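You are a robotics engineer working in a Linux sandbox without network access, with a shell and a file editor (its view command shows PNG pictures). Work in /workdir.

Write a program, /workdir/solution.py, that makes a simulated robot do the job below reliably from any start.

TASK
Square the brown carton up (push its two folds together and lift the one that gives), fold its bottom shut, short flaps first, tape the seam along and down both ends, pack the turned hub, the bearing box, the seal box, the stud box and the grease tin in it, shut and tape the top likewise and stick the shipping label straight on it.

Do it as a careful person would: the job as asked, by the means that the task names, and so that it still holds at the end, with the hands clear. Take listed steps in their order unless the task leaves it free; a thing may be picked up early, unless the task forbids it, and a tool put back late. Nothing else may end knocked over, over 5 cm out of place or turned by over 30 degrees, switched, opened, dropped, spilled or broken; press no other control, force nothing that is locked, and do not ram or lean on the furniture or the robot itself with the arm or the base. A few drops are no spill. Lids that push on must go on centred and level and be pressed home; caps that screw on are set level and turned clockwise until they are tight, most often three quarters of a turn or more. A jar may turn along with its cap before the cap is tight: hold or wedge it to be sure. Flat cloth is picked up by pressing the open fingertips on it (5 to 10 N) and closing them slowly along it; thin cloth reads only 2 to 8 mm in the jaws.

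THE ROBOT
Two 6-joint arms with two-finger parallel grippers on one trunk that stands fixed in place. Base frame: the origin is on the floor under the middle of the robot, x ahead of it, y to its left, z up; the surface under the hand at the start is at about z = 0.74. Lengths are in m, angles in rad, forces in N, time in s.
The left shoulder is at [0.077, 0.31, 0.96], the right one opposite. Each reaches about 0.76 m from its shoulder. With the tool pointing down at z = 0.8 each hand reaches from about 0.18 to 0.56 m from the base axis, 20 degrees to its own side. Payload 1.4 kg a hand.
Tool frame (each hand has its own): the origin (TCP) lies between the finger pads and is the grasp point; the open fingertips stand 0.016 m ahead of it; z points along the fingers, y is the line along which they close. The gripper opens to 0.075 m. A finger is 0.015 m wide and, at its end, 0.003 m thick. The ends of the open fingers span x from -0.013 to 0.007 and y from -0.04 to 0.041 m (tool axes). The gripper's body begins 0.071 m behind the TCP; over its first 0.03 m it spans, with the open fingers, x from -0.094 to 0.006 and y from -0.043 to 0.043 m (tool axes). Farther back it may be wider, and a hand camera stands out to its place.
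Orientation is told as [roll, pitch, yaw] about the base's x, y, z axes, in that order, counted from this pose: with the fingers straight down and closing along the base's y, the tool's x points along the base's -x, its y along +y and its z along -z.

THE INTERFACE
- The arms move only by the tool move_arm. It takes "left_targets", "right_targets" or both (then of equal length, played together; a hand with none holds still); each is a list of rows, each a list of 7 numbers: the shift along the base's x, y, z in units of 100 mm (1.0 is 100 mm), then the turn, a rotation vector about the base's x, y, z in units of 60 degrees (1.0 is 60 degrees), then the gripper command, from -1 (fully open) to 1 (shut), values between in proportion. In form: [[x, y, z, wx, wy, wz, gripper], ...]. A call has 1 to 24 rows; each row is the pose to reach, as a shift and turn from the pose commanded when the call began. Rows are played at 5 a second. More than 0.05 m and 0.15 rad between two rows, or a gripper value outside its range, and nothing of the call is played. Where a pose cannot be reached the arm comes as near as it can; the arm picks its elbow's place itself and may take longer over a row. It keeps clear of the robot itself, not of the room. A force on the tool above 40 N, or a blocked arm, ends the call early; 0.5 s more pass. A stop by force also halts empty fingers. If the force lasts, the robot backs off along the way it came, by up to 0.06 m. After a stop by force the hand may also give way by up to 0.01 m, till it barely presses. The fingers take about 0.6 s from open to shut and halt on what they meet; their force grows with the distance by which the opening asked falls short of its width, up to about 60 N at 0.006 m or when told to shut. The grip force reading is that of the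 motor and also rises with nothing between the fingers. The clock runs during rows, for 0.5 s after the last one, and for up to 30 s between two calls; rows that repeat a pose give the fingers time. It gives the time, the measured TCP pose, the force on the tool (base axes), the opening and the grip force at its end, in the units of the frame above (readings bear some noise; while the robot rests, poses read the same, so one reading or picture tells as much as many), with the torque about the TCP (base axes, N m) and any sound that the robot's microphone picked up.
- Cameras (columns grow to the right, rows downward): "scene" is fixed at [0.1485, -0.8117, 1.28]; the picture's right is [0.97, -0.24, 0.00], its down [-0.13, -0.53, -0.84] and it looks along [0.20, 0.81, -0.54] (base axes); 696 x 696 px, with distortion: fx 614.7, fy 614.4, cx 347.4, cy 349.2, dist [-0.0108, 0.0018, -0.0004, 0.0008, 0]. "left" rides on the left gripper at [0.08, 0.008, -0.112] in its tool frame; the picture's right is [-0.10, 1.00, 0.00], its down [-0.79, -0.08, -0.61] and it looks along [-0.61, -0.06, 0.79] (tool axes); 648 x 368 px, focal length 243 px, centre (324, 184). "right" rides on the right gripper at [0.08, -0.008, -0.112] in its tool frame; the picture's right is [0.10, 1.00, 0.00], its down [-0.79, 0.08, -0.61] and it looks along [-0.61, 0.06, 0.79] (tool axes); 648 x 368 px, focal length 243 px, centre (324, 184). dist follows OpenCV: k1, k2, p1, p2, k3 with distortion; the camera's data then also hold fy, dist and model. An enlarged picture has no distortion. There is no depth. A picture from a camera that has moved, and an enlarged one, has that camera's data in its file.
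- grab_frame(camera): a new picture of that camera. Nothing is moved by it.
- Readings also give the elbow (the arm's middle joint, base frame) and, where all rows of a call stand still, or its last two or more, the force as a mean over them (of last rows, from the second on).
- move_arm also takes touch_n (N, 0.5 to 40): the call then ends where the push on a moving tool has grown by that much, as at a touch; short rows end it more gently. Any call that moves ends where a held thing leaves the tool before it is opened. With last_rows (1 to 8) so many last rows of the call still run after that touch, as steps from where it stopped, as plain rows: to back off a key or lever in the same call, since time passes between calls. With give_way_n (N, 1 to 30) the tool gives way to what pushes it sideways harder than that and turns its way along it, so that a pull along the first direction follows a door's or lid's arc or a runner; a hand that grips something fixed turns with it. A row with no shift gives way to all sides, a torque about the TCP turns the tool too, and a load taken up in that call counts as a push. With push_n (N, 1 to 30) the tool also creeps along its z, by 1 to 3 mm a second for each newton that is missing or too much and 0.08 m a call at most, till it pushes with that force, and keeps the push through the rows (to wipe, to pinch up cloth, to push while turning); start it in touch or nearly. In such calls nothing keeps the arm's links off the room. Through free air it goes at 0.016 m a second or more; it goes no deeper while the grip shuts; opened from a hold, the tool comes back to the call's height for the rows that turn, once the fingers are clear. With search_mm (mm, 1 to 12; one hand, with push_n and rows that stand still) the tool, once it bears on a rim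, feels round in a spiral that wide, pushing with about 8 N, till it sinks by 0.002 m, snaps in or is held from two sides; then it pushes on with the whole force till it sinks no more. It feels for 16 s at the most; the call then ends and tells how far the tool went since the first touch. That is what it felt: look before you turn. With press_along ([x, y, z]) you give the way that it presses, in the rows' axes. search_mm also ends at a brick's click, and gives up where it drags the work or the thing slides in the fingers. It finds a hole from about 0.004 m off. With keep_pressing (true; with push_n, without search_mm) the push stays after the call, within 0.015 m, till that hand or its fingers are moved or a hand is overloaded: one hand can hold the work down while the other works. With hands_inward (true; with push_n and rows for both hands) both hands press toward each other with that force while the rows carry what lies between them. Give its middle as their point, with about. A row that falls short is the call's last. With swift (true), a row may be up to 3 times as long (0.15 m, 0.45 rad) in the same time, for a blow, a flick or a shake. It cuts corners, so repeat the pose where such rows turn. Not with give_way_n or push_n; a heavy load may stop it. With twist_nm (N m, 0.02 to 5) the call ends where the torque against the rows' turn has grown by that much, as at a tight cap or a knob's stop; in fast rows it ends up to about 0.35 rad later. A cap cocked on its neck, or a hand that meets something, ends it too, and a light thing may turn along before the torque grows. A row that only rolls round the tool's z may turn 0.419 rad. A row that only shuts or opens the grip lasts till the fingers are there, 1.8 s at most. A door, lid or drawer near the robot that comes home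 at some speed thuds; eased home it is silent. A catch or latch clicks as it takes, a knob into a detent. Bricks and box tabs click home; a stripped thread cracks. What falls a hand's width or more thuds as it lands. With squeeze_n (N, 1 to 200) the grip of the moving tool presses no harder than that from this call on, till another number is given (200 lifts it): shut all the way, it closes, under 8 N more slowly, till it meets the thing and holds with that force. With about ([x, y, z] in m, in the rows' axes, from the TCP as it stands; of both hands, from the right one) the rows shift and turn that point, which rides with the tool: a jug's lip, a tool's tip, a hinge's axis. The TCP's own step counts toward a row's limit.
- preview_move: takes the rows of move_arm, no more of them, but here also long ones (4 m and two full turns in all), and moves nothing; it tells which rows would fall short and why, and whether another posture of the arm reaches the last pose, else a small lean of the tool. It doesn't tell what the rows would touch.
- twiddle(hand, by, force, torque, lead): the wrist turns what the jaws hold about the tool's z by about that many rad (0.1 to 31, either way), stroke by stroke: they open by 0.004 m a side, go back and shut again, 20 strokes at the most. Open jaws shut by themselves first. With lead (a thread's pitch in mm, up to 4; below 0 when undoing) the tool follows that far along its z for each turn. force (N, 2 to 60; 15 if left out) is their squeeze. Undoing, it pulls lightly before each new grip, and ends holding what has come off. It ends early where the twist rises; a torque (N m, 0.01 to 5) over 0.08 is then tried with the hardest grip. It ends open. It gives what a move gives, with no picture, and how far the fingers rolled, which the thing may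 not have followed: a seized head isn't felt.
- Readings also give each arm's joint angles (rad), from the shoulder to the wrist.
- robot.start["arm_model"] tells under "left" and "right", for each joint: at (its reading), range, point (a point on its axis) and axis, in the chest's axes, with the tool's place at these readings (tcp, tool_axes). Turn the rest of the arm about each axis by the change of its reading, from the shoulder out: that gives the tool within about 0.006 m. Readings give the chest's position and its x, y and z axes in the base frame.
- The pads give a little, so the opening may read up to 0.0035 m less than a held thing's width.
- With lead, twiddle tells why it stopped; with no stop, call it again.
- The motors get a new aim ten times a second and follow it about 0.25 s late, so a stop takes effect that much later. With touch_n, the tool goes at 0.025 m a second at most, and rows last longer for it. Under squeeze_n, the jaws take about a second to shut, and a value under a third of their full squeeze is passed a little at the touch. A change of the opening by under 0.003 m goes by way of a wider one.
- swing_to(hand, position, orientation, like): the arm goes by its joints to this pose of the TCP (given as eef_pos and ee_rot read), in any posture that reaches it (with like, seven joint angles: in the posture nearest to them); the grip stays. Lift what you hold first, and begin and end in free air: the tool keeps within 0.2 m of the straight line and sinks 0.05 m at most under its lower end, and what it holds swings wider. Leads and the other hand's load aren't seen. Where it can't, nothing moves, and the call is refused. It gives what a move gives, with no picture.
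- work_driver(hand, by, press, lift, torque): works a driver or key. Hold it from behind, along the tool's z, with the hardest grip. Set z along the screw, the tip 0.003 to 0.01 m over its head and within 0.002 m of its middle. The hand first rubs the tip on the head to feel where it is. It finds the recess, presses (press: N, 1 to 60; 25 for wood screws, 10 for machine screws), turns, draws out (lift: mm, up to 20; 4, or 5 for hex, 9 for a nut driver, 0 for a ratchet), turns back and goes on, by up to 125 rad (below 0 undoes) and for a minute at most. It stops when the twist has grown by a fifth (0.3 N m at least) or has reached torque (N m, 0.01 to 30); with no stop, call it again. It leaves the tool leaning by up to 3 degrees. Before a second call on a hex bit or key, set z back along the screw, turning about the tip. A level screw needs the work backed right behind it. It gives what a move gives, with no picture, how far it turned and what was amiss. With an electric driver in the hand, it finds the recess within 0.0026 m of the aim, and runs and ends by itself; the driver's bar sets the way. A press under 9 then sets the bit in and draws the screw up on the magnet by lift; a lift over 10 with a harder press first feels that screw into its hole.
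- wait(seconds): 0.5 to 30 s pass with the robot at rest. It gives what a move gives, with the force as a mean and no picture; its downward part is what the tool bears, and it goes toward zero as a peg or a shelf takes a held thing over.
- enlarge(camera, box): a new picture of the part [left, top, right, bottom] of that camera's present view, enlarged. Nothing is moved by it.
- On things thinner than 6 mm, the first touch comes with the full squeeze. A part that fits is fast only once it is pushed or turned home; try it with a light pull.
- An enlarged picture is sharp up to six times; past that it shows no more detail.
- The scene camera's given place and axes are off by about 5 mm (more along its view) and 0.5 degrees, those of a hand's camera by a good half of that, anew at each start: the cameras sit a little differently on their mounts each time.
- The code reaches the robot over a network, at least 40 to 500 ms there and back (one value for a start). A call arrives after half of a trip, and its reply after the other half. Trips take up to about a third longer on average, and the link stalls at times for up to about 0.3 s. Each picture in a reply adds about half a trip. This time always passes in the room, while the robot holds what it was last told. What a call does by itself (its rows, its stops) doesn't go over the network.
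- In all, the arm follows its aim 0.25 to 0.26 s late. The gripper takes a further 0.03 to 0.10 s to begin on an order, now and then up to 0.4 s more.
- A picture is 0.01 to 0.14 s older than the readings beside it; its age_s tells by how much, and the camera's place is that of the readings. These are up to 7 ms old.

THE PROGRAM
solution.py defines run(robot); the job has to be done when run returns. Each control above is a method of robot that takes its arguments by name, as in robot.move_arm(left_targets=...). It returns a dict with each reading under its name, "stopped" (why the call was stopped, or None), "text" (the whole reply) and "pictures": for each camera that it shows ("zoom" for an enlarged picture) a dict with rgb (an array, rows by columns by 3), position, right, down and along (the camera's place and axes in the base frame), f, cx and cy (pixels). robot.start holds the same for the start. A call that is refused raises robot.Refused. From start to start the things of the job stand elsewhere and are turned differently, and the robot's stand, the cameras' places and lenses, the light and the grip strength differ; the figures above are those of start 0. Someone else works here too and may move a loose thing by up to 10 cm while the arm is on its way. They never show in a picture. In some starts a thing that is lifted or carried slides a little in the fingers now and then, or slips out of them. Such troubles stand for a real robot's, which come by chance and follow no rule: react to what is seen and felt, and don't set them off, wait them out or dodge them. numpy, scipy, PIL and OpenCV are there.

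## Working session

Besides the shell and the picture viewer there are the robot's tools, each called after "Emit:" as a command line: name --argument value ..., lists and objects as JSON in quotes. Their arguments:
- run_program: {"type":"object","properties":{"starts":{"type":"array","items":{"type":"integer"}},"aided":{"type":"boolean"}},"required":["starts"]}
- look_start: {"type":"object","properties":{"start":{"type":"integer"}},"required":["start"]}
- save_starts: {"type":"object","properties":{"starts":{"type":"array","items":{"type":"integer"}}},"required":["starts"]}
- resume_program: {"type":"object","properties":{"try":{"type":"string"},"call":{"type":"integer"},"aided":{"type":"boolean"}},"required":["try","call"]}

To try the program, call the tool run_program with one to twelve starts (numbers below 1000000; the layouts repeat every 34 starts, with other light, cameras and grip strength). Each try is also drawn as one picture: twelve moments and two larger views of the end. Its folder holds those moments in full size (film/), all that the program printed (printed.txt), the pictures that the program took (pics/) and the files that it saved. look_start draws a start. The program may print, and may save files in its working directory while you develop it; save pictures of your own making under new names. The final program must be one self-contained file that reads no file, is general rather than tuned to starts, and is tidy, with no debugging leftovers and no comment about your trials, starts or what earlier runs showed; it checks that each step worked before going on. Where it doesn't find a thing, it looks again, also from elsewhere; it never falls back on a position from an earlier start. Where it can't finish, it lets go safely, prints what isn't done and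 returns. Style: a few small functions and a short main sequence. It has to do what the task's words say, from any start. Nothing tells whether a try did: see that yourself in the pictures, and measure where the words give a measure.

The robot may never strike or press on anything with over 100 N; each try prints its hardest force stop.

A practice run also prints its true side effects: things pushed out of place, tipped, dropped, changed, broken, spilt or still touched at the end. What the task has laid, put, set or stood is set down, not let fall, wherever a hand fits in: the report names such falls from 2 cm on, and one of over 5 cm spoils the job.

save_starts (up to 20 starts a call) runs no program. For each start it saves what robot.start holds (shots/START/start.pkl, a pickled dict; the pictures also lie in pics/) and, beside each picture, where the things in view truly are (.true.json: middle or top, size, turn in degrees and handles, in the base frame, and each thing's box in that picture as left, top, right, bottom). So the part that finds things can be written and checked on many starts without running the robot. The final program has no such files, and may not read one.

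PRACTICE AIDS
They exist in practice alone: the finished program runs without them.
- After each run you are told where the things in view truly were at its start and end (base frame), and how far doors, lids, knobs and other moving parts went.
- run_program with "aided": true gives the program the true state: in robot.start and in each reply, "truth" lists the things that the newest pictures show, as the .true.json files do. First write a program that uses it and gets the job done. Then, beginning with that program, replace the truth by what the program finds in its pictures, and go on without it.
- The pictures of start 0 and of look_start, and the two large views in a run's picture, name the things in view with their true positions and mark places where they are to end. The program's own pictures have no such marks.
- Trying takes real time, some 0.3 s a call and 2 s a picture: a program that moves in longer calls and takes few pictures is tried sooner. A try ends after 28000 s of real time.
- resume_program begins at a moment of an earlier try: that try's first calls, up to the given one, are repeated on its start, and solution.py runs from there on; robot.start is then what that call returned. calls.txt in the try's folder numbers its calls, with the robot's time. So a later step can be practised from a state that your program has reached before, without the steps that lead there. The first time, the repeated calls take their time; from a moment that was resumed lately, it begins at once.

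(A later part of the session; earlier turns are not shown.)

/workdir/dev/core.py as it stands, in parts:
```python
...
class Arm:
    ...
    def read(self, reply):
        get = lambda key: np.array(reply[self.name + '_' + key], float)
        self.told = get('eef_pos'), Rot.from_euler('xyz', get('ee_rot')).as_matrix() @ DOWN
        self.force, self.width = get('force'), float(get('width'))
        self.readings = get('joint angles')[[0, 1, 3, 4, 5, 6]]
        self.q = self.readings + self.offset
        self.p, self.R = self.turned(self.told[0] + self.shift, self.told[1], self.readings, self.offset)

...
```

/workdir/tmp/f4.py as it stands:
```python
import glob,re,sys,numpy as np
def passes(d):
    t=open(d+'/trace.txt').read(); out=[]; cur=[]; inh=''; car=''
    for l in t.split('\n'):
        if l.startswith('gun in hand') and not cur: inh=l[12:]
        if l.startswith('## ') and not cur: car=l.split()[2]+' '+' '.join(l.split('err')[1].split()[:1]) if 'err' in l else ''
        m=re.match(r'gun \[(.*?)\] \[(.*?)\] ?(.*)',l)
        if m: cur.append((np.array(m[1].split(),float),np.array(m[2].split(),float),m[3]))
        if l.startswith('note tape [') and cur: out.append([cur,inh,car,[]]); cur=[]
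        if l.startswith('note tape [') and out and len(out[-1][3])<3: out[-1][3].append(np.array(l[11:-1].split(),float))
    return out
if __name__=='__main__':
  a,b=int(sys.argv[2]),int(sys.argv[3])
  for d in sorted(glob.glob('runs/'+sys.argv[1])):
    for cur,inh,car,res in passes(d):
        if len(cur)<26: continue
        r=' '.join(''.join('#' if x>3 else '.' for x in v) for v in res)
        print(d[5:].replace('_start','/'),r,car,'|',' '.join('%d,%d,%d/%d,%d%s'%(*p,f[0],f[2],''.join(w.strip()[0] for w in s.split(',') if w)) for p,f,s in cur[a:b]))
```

```bash
cd /workdir; python3 tmp/f4.py '064_start1[78][159]' 0 10 | cut -d' ' -f1-4,7-
```

```text
064/171 #####...## ### ... | 116,-3,-54/8,-3 116,-3,-43/5,-5r 115,-1,-14/5,-5r 113,0,9/-2,-5 85,2,15/1,-4 88,-2,12/1,0 86,-3,11/0,2r 63,1,11/3,4 32,1,11/3,4 0,0,11/3,3
064/171 #######.## ### ... | 117,0,-54/7,-2 116,-1,-43/7,-6r 116,-2,-16/4,-6r 112,0,11/-2,-4 86,2,19/2,-4 91,0,12/-1,-3r 86,-2,11/1,3 61,0,12/2,2r 32,0,11/3,3 1,-2,11/1,4sr
064/171 ########## ### ... | 117,0,-56/8,-3 116,-1,-40/9,-4r 115,-1,-14/2,-7r 113,2,10/4,-1 86,1,15/0,-4 91,-1,12/3,1r 86,-3,11/2,3 64,2,11/2,4r 30,0,11/2,5r 0,-1,11/1,3r
064/171 ########## ### #.. | 117,-1,-53/6,-5 117,-3,-41/3,-6r 116,-1,-11/3,-6r 111,2,11/-4,-5 88,2,16/2,-3 91,-1,13/3,1r 88,-3,12/2,3 65,0,12/3,4r 33,2,11/2,3r 0,0,11/0,1r
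064/175 ########## ### ... | 117,-3,-54/8,-6 116,-2,-41/5,-5r 115,-1,-8/2,-5r 112,1,6/0,-5 90,0,13/4,-2 91,0,9/-3,-3r 87,-1,9/0,3 66,-1,10/3,2r 34,0,10/3,4r 1,1,10/1,3r
064/175 ########## ### ... | 117,-5,-55/5,-4 116,-5,-38/2,-5r 116,-1,-12/5,-4r 108,4,10/-1,-3 82,0,16/1,-4 88,-4,9/0,-1 85,-2,9/2,5r 66,-1,9/2,4r 29,3,9/4,4 2,0,9/2,2
064/175 ########## ### ... | 117,-3,-54/8,-4 116,-4,-41/6,-5r 115,-1,-12/2,-6r 115,0,4/1,-4 83,1,13/0,-5 87,1,10/2,1 84,-3,9/4,4r 67,-1,9/2,4 34,1,9/0,3r -2,1,10/0,2r
064/175 ########## ### ### | 118,-3,-54/7,-4 117,-4,-40/5,-5r 117,-1,-10/4,-5r 110,1,7/-1,-4 85,1,13/3,-2 89,0,8/0,-1r 84,-2,7/-1,2r 67,1,8/2,3r 35,0,8/3,3 -1,-1,8/2,3r
064/181 ########## ### ### | 115,0,-51/8,-1 114,-1,-40/6,-6r 114,-1,-13/5,-5r 109,0,10/3,-4r 86,1,18/2,-4 92,-3,11/3,0 88,-2,10/1,4 66,3,10/2,3r 31,-1,10/1,3r 0,0,10/2,4r
064/181 ########## ### ### | 112,1,-53/8,-4r 112,-1,-40/5,-6sr 112,-1,-14/5,-5r 111,0,6/4,-2 85,0,17/1,-4 92,0,13/1,0r 87,-3,11/2,3 64,0,11/2,3r 33,0,11/2,4r -1,-1,11/1,2r
064/185 ########## ### ... | 114,-2,-57/11,-4 112,-5,-37/5,-4r 112,-2,-14/2,-7r 118,0,4/0,-4 105,7,18/1,-3 92,1,16/2,3r 88,-1,14/2,5 74,-1,14/2,4r 39,-1,14/0,3r -1,1,15/1,4r
064/185 ########## ### ### | 115,-4,-56/7,-4 115,-4,-43/3,-7r 115,-1,-13/6,-6r 103,-1,12/-2,-4 82,4,20/2,-4 89,-3,12/1,-1r 84,-2,10/-1,2r 64,-2,11/2,2r 35,0,11/2,2r 1,-1,12/2,3r
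064/189 ########## ### #.. | 115,0,-55/9,-4 115,-1,-42/3,-6r 115,-2,-14/4,-6r 109,1,10/-1,-3 85,1,18/1,-4 91,-2,11/0,-1r 85,-3,10/-2,3 65,0,10/1,2r 33,1,11/2,3r 0,1,11/2,2r
064/189 ########## ### #.. | 115,0,-56/9,-4 115,-2,-42/9,-5r 115,-2,-13/4,-5r 102,4,10/-4,-6 85,1,19/1,-4 90,-3,10/0,-2r 87,-3,10/3,4 64,-1,10/3,3r 32,0,10/1,3r 2,0,10/1,3r
064/189 ########## ### #.. | 115,-2,-53/8,-3 115,-3,-41/5,-5r 115,-1,-11/5,-5r 102,2,11/2,-2 85,1,17/2,-4 90,-2,11/4,1r 87,-3,10/4,5 66,0,10/3,4r 34,0,11/3,4r 0,0,11/2,2r
064/189 ########## ### #.. | 114,0,-57/5,-4 114,-1,-41/4,-6r 114,-3,-10/5,-5r 108,1,9/-4,-6 85,1,14/0,-6r 91,-2,11/3,2 88,0,10/2,5 67,2,10/0,2r 33,0,10/2,3r -1,-1,10/2,3r
```

```bash
cd /workdir; python3 - <<'E'
import cv2,glob,re,numpy as np
def pics(d,tag): return [f for n in re.findall(r'^shot (\d+) '+tag,open(d+'/trace.txt').read(),re.M) for f in glob.glob('%s/pics/%s_*.png'%(d,n))]
def left(d): return ['%s/pics/%03d_left.png'%(d,int(n)-1) for n in re.findall(r'^shot (\d+)_right\nnote tape',open(d+'/trace.txt').read(),re.M)]
rows=[]
for s,k in ((189,0),(181,0),(175,0),(175,3)):
    d='runs/064_start%d'%s
    a=cv2.imread(pics(d,'finish')[k]); b=cv2.imread(left(d)[k])
    a=cv2.resize(a[150:600,100:550],(400,400)); b=cv2.resize(b[0:220,190:410],(400,400),interpolation=cv2.INTER_CUBIC)[::-1,::-1]
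    rows.append(np.vstack([a,b]))
cv2.imwrite('tmp/a.png',np.hstack(rows))
E
```

```text
(no output)
```

View /workdir/tmp/a.png

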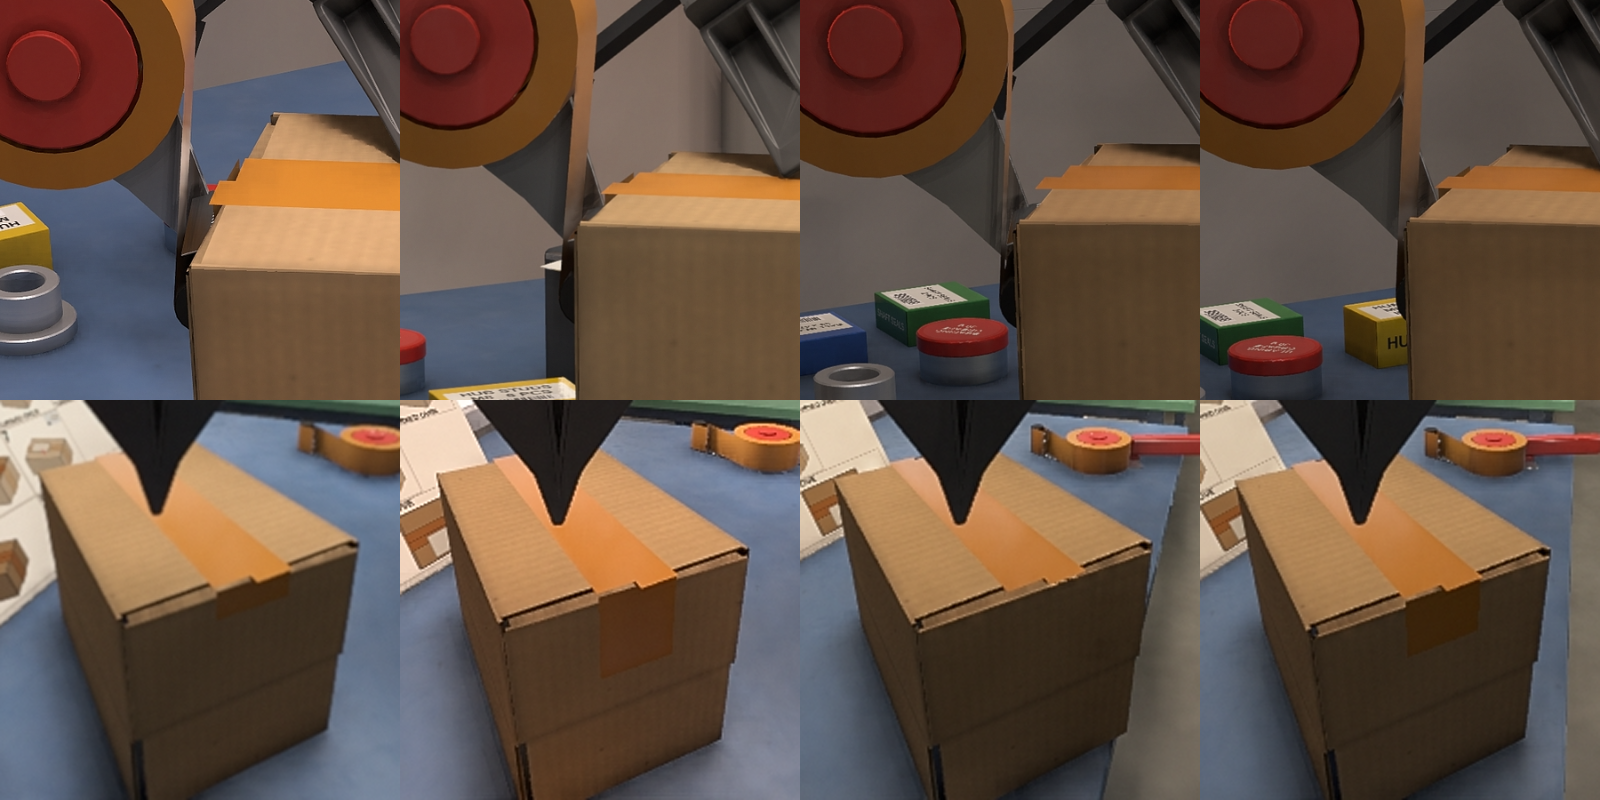

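```bash
cd /workdir && ls && wc -l dev/*.py
```

```text
__pycache__
at.sh
ckpt
dev
fin.sh
last.sh
mk.sh
old
pics
runs
shots
solution.py
start0
sum.sh
tmp
   354 dev/box.py
   285 dev/core.py
    82 dev/dbg.py
     5 dev/dev_run.py
    35 dev/e.py
    15 dev/e1.py
    13 dev/e2.py
    55 dev/e3.py
    19 dev/e_cal.py
    37 dev/e_long.py
    22 dev/e_prev.py
    24 dev/e_short.py
     6 dev/e_sq.py
    17 dev/e_survey.py
     8 dev/exp1.py
   229 dev/eyes.py
    11 dev/final_run.py
   225 dev/goods.py
    19 dev/ik.py
    96 dev/label.py
   152 dev/look.py
    46 dev/main.py
    92 dev/plan.py
   186 dev/rig.py
   147 dev/see.py
   102 dev/shapes.py
    74 dev/st.py
   220 dev/tape.py
    50 dev/truth.py
    18 dev/util.py
  2644 total
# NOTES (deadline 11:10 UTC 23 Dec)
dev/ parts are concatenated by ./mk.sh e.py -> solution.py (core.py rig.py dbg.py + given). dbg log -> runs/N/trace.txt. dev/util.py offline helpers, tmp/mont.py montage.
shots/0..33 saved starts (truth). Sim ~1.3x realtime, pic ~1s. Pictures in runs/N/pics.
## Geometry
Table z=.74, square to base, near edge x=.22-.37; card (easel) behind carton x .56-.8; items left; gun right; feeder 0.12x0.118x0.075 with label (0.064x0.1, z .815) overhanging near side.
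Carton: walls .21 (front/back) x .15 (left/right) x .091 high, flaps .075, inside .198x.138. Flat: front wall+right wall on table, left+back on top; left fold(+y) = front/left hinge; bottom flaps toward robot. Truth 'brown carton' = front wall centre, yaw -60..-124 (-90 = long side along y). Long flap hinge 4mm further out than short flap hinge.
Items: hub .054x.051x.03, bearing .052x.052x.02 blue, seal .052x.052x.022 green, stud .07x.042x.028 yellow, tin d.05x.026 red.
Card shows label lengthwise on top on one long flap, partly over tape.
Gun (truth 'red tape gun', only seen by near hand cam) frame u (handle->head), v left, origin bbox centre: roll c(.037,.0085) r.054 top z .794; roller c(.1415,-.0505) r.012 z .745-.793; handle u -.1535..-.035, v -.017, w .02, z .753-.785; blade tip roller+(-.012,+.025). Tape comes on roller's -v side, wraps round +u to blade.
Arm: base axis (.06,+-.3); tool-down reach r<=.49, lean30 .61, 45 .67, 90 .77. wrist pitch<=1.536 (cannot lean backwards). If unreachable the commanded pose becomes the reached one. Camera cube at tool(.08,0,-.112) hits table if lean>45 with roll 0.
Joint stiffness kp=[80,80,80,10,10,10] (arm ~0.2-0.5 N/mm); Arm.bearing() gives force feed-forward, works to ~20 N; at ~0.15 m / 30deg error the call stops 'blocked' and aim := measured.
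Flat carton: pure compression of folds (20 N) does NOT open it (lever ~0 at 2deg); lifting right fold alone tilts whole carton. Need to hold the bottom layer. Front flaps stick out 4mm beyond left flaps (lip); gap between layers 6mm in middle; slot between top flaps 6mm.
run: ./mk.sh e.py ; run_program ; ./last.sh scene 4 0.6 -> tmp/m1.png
SQUARING WORKS (runs/012_start7): left shut tip facing(0,30,-90) 7mm over table, advance against flap edge, press 10 N on front-flap lip (z after press ~= table reading if on lip, +8mm if on top); right shut tip facing(45,20) pushes fold 3-4 N and lifts by friction on arc r=.15.
Gun weighs ~4.2 N (sags arm 40 mm), grip at u=-.055 w21.7 holds. start_no() in dbg lets one run_program call run several variants (start+34k = same layout).
```

```bash
cd /workdir && cat dev/tape.py
```

```text
GUN_BALLS = np.array([(0.037 + 0.03 * c, 0.0085 + 0.03 * s, 0, 0.03) for s, c in map(sincos, range(0, 360, 45))]
                     + [(0.1415, -0.0505, z, 0.014) for z in (-0.014, 0.014)] + [(0.115, -0.025, 0, 0.027)]
                     + [(u, -0.017, 0, 0.018) for u in (-0.138, -0.11, -0.08, -0.05)])
ROLLER, GUN_MASS = vec(0.1415, -0.0505, 0), vec(0.03, 0, 0)
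Grasp = namedtuple('Grasp', 'at R')
REVERSED = Grasp(vec(-0.057, -0.017, 0), facing(0, 15, 180))
TOWING = [Grasp(vec(u, -0.017, 0), turn(X, -tilt) @ facing(0, lean))
          for u, lean, tilt in ((-0.07, 30, 0), (-0.09, 35, 0), (-0.11, 40, 0), (-0.12, 44, 8), (-0.12, 44, 16), (-0.12, 44, 24))]
ROLLER_WAY = ((0.165, -0.055, 90), (0.1, 0.016, 90), (0, 0.012, 85), (-0.075, 0.012, 40), (-0.13, 0.012, 25), (-0.12, -0.036, 25), (-0.175, -0.02, 70))


def grasp_aim(gun, grasp, up=0.0):
    return Aim(gun(*grasp.at[:2], GUN_HEIGHT + up), gun.R @ grasp.R, OPEN)


def hold_gun(rig, grasp):
    """From now on the right arm's aims place the roller."""
    rig.grasp, local = grasp, lambda p: (p - grasp.at) @ grasp.R
    rig.right.work_with(local(ROLLER), (4.2, local(GUN_MASS)), np.c_[local(GUN_BALLS[:, :3]), GUN_BALLS[:, 3]])


def see_grasp(rig):
    """Measure how the gun sits in the hand."""
    R = rig.right
    axes = R.R @ rig.grasp.R.T
    pose = lambda x: (R.p + axes @ (x[:3] - Rot.from_rotvec(x[3:]).apply(rig.grasp.at)), axes @ Rot.from_rotvec(x[3:]).as_matrix())
    R.held = R.held[:0]
    views = [rig.eyes.close_up(pose(np.zeros(6))[0], 0.4)] + [rig.eyes.hand(arm) for arm in rig.arms]
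    found = fit(views, lambda x: gun_solids(*pose(x)), np.zeros(6), vec(0.01, 0.005, 0.01, 0.04, 0.12, 0.04), (24, 16, 10, 6, 4, 3))
    at, axes = pose(found.numbers * (found.quality > 0.3))
    log('gun in hand q%.2f' % found.quality, found.numbers[:3] * 1000, np.degrees(found.numbers[3:]), 'err', TRUTH.get('red tape gun') and ((at - TRUTH['red tape gun']['centre']) * 1000).round())  # DEV
    hold_gun(rig, Grasp((R.p - at) @ axes, axes.T @ R.R))


def grip_gun(rig, grasp):
    """Close the right hand on the lying gun's handle."""
    R = rig.right
    R.work_with(np.zeros(3))
    before = rig.gun
    rig.travel({R: grasp_aim(before, grasp, 0.08)})
    if see_gun(rig, before).off(before) > 0.025:
        raise Upset('the tape gun has been moved')
    rig.gun_home = rig.gun_home or rig.gun
    for up in (0.03, 0.0):
        rig.follow({R: [grasp_aim(rig.gun, grasp, up)]}, speed=0.1)
        rig.settle(R, within=0.002)
    rig.go(R, grip=SHUT, hold=3)
    if not 0.012 < R.width < 0.03:
        raise Upset('the tape gun is not in the hand')


def release_gun(rig, spot):
    R = rig.right
    rig.go(R, grip=OPEN, hold=2)
    rig.shift(R, 0.08 * Z)
    R.work_with(FINGERTIP)
    see_gun(rig, spot)


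def take_gun(rig):
    grip_gun(rig, REVERSED)
    hold_gun(rig, REVERSED)
    rig.blocks = {name: block for name, block in rig.blocks.items() if name not in ('roll', 'handle')}
    rig.shift(rig.right, 0.07 * Z, speed=0.1)
    see_grasp(rig)


def lay_gun(rig, spot):
    """Set the gun down flat and let go."""
    R = rig.right
    lying = lambda up: Aim(spot(*ROLLER[:2], GUN_HEIGHT + up), spot.R @ rig.grasp.R)
    rig.travel({R: lying(0.07)})
    see_grasp(rig)
    rig.follow({R: [lying(0.015)]}, speed=0.1)
    rig.settle(R)
    rig.follow({R: [lying(0.0)]}, speed=0.05)
    R.work_with(np.zeros(3))
    rig.grasp = None
    rig.go(R, speed=0.05, spin=0.2)
    release_gun(rig, spot)


def tow_gun(rig, goal):
    """Slide the lying gun along the table by its handle."""
    R = rig.right
    R.work_with(np.zeros(3))
    aims = lambda grasp: [grasp_aim(spot, grasp, up) for spot in (rig.gun, goal) for up in (0, 0.08)]
    grasp, ease = rig.easiest(R, TOWING, aims, rig.others(('roll', 'handle')), 0.1)
    log('gun tow', grasp.at[0], ease)  # DEV
    grip_gun(rig, grasp)
    rig.follow({R: [grasp_aim(rig.gun.toward(goal, share), grasp)._replace(grip=SHUT) for share in (0.5, 1)]}, speed=0.08, spin=0.3)
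    rig.steer(R, X, Y)
    rig.go(R, hold=1)
    release_gun(rig, goal)


def gun_rest(rig):
    """A place far to the right where the gun can be taken both ways."""
    R, near = rig.right, rig.others(('table', 'carton', 'roll', 'handle'))

    def eases(spot):
        yield 10 * (spot(-0.1)[0] - rig.low[0]) + 0.1
        yield 10 * gap(np.c_[spot(0, 0, GUN_HEIGHT) + GUN_BALLS[:, :3] @ spot.R.T, GUN_BALLS[:, 3]], near + [rig.carton.hull()])
        yield from (rig.ease(R, grasp_aim(spot, grasp, up), near) for grasp in (REVERSED, TOWING[0]) for up in (0, 0.08))
    R.work_with(np.zeros(3))
    rests = [Spot((x, y), way) for y in np.arange(-0.72, -0.5, 0.02) for way in range(20, 80, 10) for x in rig.low[0] + vec(0.1, 0.07, 0.13)]
    rest, ease = best_of(rests, eases, 0.12)
    log('gun rest', rest.at, rest.heading, ease)  # DEV
    R.work_with(FINGERTIP)
    return rest


def move_gun(rig, spot):
    until(rig, 'move the tape gun', lambda: not rig.grasp and rig.gun.off(spot) < 0.025, lambda: (lay_gun if rig.grasp else tow_gun)(rig, spot))


def roller_aim(rig, carton, u, z, dip, push=np.zeros(3)):
    """The aim for the roller at u along the seam and z over the top, the gun's head dipped by so many degrees."""
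    return Aim(carton.spot(u, 0, carton.rim + 0.002 + z), carton.spot.R @ turn(Y, dip) @ turn(X, 90) @ rig.grasp.R, SHUT, push)


def astride_aim(carton, up, width, press=0.0, back=0.0):
    """The aim for the left hand with a finger on each long flap."""
    return Aim(carton.spot(-0.075 - back, 0, carton.rim + 0.002 + up), facing(carton.spot.heading, 40), jaws(width), -press * Z)


def steadying_aim(carton, up=0.0, press=0.0, against=0.0):
    """The aim for the left hand on the far long flap, out of the gun's way."""
    return Aim(carton.spot(-0.035, 0.018, carton.rim + 0.002 + up), facing(carton.spot.heading - 60, 60, 45), SHUT, -press * Z - against * carton.spot.a)


def is_shut(carton):
    return min(carton.flaps[[0, 2]]) > 66


def hold_flaps(rig):
    """Press both long flaps flat with the left hand, while the gun waits at the right end."""
    L, R = rig.arms
    carton = arrive(rig, {L: astride_aim(rig.carton, 0.085, 0.075), R: roller_aim(rig, rig.carton, LONG / 2 + 0.06, -0.035, 90)})
    rig.settle(L)
    for step in (((0.045, 0.075), (0.03, 0.075, 5), (0.022, 0.066, 9)), ((0.012, 0.052, 13),), ((0.002, 0.03, 16),) * 2):
        rig.follow({L: [astride_aim(carton, *pose) for pose in step]}, speed=0.06)
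    carton = see_carton(rig, carton.bent((0, 2), 89), carton.bent((0, 2), 55))
    if min(carton.flaps[[0, 2]]) < 55 or L.at[2] > L.aim.at[2] + 0.009:
        raise Upset('the long flaps do not go down')


def run_tape(rig):
    """Run the roller up one end, along the seam and down the other end, and cut the tape there."""
    L, R = rig.arms
    carton, box, end = rig.carton, rig.carton.spot, (LONG + BOARD) / 2 + 0.012
    a, height = box.a, carton.rim + 0.002

    def roll(poses, push, *free):
        for pose in poses:
            rig.follow({R: [roller_aim(rig, carton, *pose, push)]}, speed=0.05, spin=0.4)
            rig.steer(R, box.n, *free)
            log('gun', ((R.at - box(0, 0, height)) @ box.R * 1000).round(), (R.force @ box.R).round(), rig.reply.get('heard', ''))  # DEV

    rig.follow({R: [roller_aim(rig, carton, end + 0.018, -0.055, 90)]}, speed=0.06)
    see_grasp(rig)
    rig.follow({R: [roller_aim(rig, carton, end + 0.01, -0.055, 90)]}, speed=0.06)
    rig.settle(R, within=0.003)
    roll([(end, z, 90) for z in (-0.055, -0.035, -0.012)], -6 * a, Z)
    roll([(end, 0.004, 90), (end - 0.012, 0.016, 90)], -1.5 * a)
    rig.follow({L: [astride_aim(carton, 0.002, 0.03, 13)]})
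    roll([(end - 0.02, 0.012, 90)], -4 * Z, a)
    roll([(u, 0.012, 85) for u in (0.08, 0.055, 0.03, 0.0)], -8 * Z, a)
    shot(rig, 'half', box(0, 0, height), .35)  # DEV
    rig.follow({L: [astride_aim(carton, 0.005, 0.03), astride_aim(carton, 0.035, 0.03, 0, 0.01), Aim(box(-0.1, 0.09, height + 0.05), steadying_aim(carton).R),
                    Aim(box(-0.03, 0.12, height + 0.05), grip=SHUT)]}, speed=0.12)
    roll([(-0.025, 0.012, 70), (-0.05, 0.012, 55), (-0.075, 0.012, 40)], -8 * Z, a)
    roll([(-0.09, 0.012, 32), (-0.1, 0.012, 32)], -8 * Z, a)
    roll([(-0.1, 0.014, 28), (-end - 0.01, 0.012, 25)], 0 * a, a, Z)
    rig.follow({L: [steadying_aim(carton, 0.025)]}, speed=0.12)
    rig.settle(L, within=0.003)
    rig.follow({L: [steadying_aim(carton, 0, 15)]}, speed=0.05)
    shot(rig, 'steady', box(0, 0, height), .35)  # DEV
    roll([(-end - 0.01, -0.004, 25), (-end - 0.006, -0.014, 25)], 0 * a, a, Z)
    roll([(-end, -0.014, 25)], 3 * a, Z)
    rig.follow({L: [steadying_aim(carton, 0, 15, 3)]}, speed=0.05)
    roll([(-end, z, 25) for z in (-0.016, -0.028, -0.038)] + [(-end, -0.048, 33)], 7 * a, Z)
    shot(rig, 'finish', box(-end, 0, height), .25)  # DEV
    roll([(-end, -0.056, 48), (-end - 0.004, -0.056, 58)], 4 * a, Z)
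    rig.follow({L: [steadying_aim(carton, 0, 15)], R: [roller_aim(rig, carton, -end - 0.01, -0.056, 62)]}, speed=0.05)
    roll([(-end - 0.03, -0.05, 65), (-end - 0.06, -0.02, 70), (-end - 0.06, 0.04, 70)], 0 * a)
    rig.follow({L: [steadying_aim(carton, 0.004), steadying_aim(carton, 0.05)]}, speed=0.1)
    see_carton(rig, carton.bent((0, 2), 90), carton.bent((0, 2), 50))


def is_taped(rig):
    """Whether the long flaps stay down and the tape is seen along the seam and down both ends."""
    (L, R), box, top = rig.arms, rig.carton.spot, rig.carton.rim + 0.002
    if rig.grasp or not is_shut(rig.carton):
        return False
    rig.travel({L: Aim(box(-0.15, 0.07, top + 0.09), facing(box.heading - 20, 30), SHUT),
                R: Aim(box(0.17, -0.065, top + 0.11), facing(box.heading + 115, 20), SHUT)})
    box = see_carton(rig).spot
    views = [rig.eyes.close_up(box(0, 0, top), 0.35), rig.eyes.hand(L), rig.eyes.hand(R)]
    log('shot', last_pic())  # DEV
    stretches = [([box(u, 0, top) for u in np.linspace(-0.09, 0.09, 10)], Z)]
    stretches += [([box(end * (LONG + BOARD) / 2, 0, top - z) for z in (0.016, 0.026, 0.036)], end * box.a) for end in (1, -1)]
    return min([taped_share(views, np.array(points), normal, box.n) for points, normal in stretches]) > 0.85


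def tape(rig):
    def step():
        park(rig, rig.left)
        move_gun(rig, rig.gun_rest)
        fold_longs(rig)
        bring(rig, rig.taping)
        park(rig, rig.left)
        take_gun(rig)
        hold_flaps(rig)
        run_tape(rig)
        park(rig, rig.left)
        move_gun(rig, rig.gun_rest)
    until(rig, 'tape the seam', lambda: is_taped(rig), step, 4)
```

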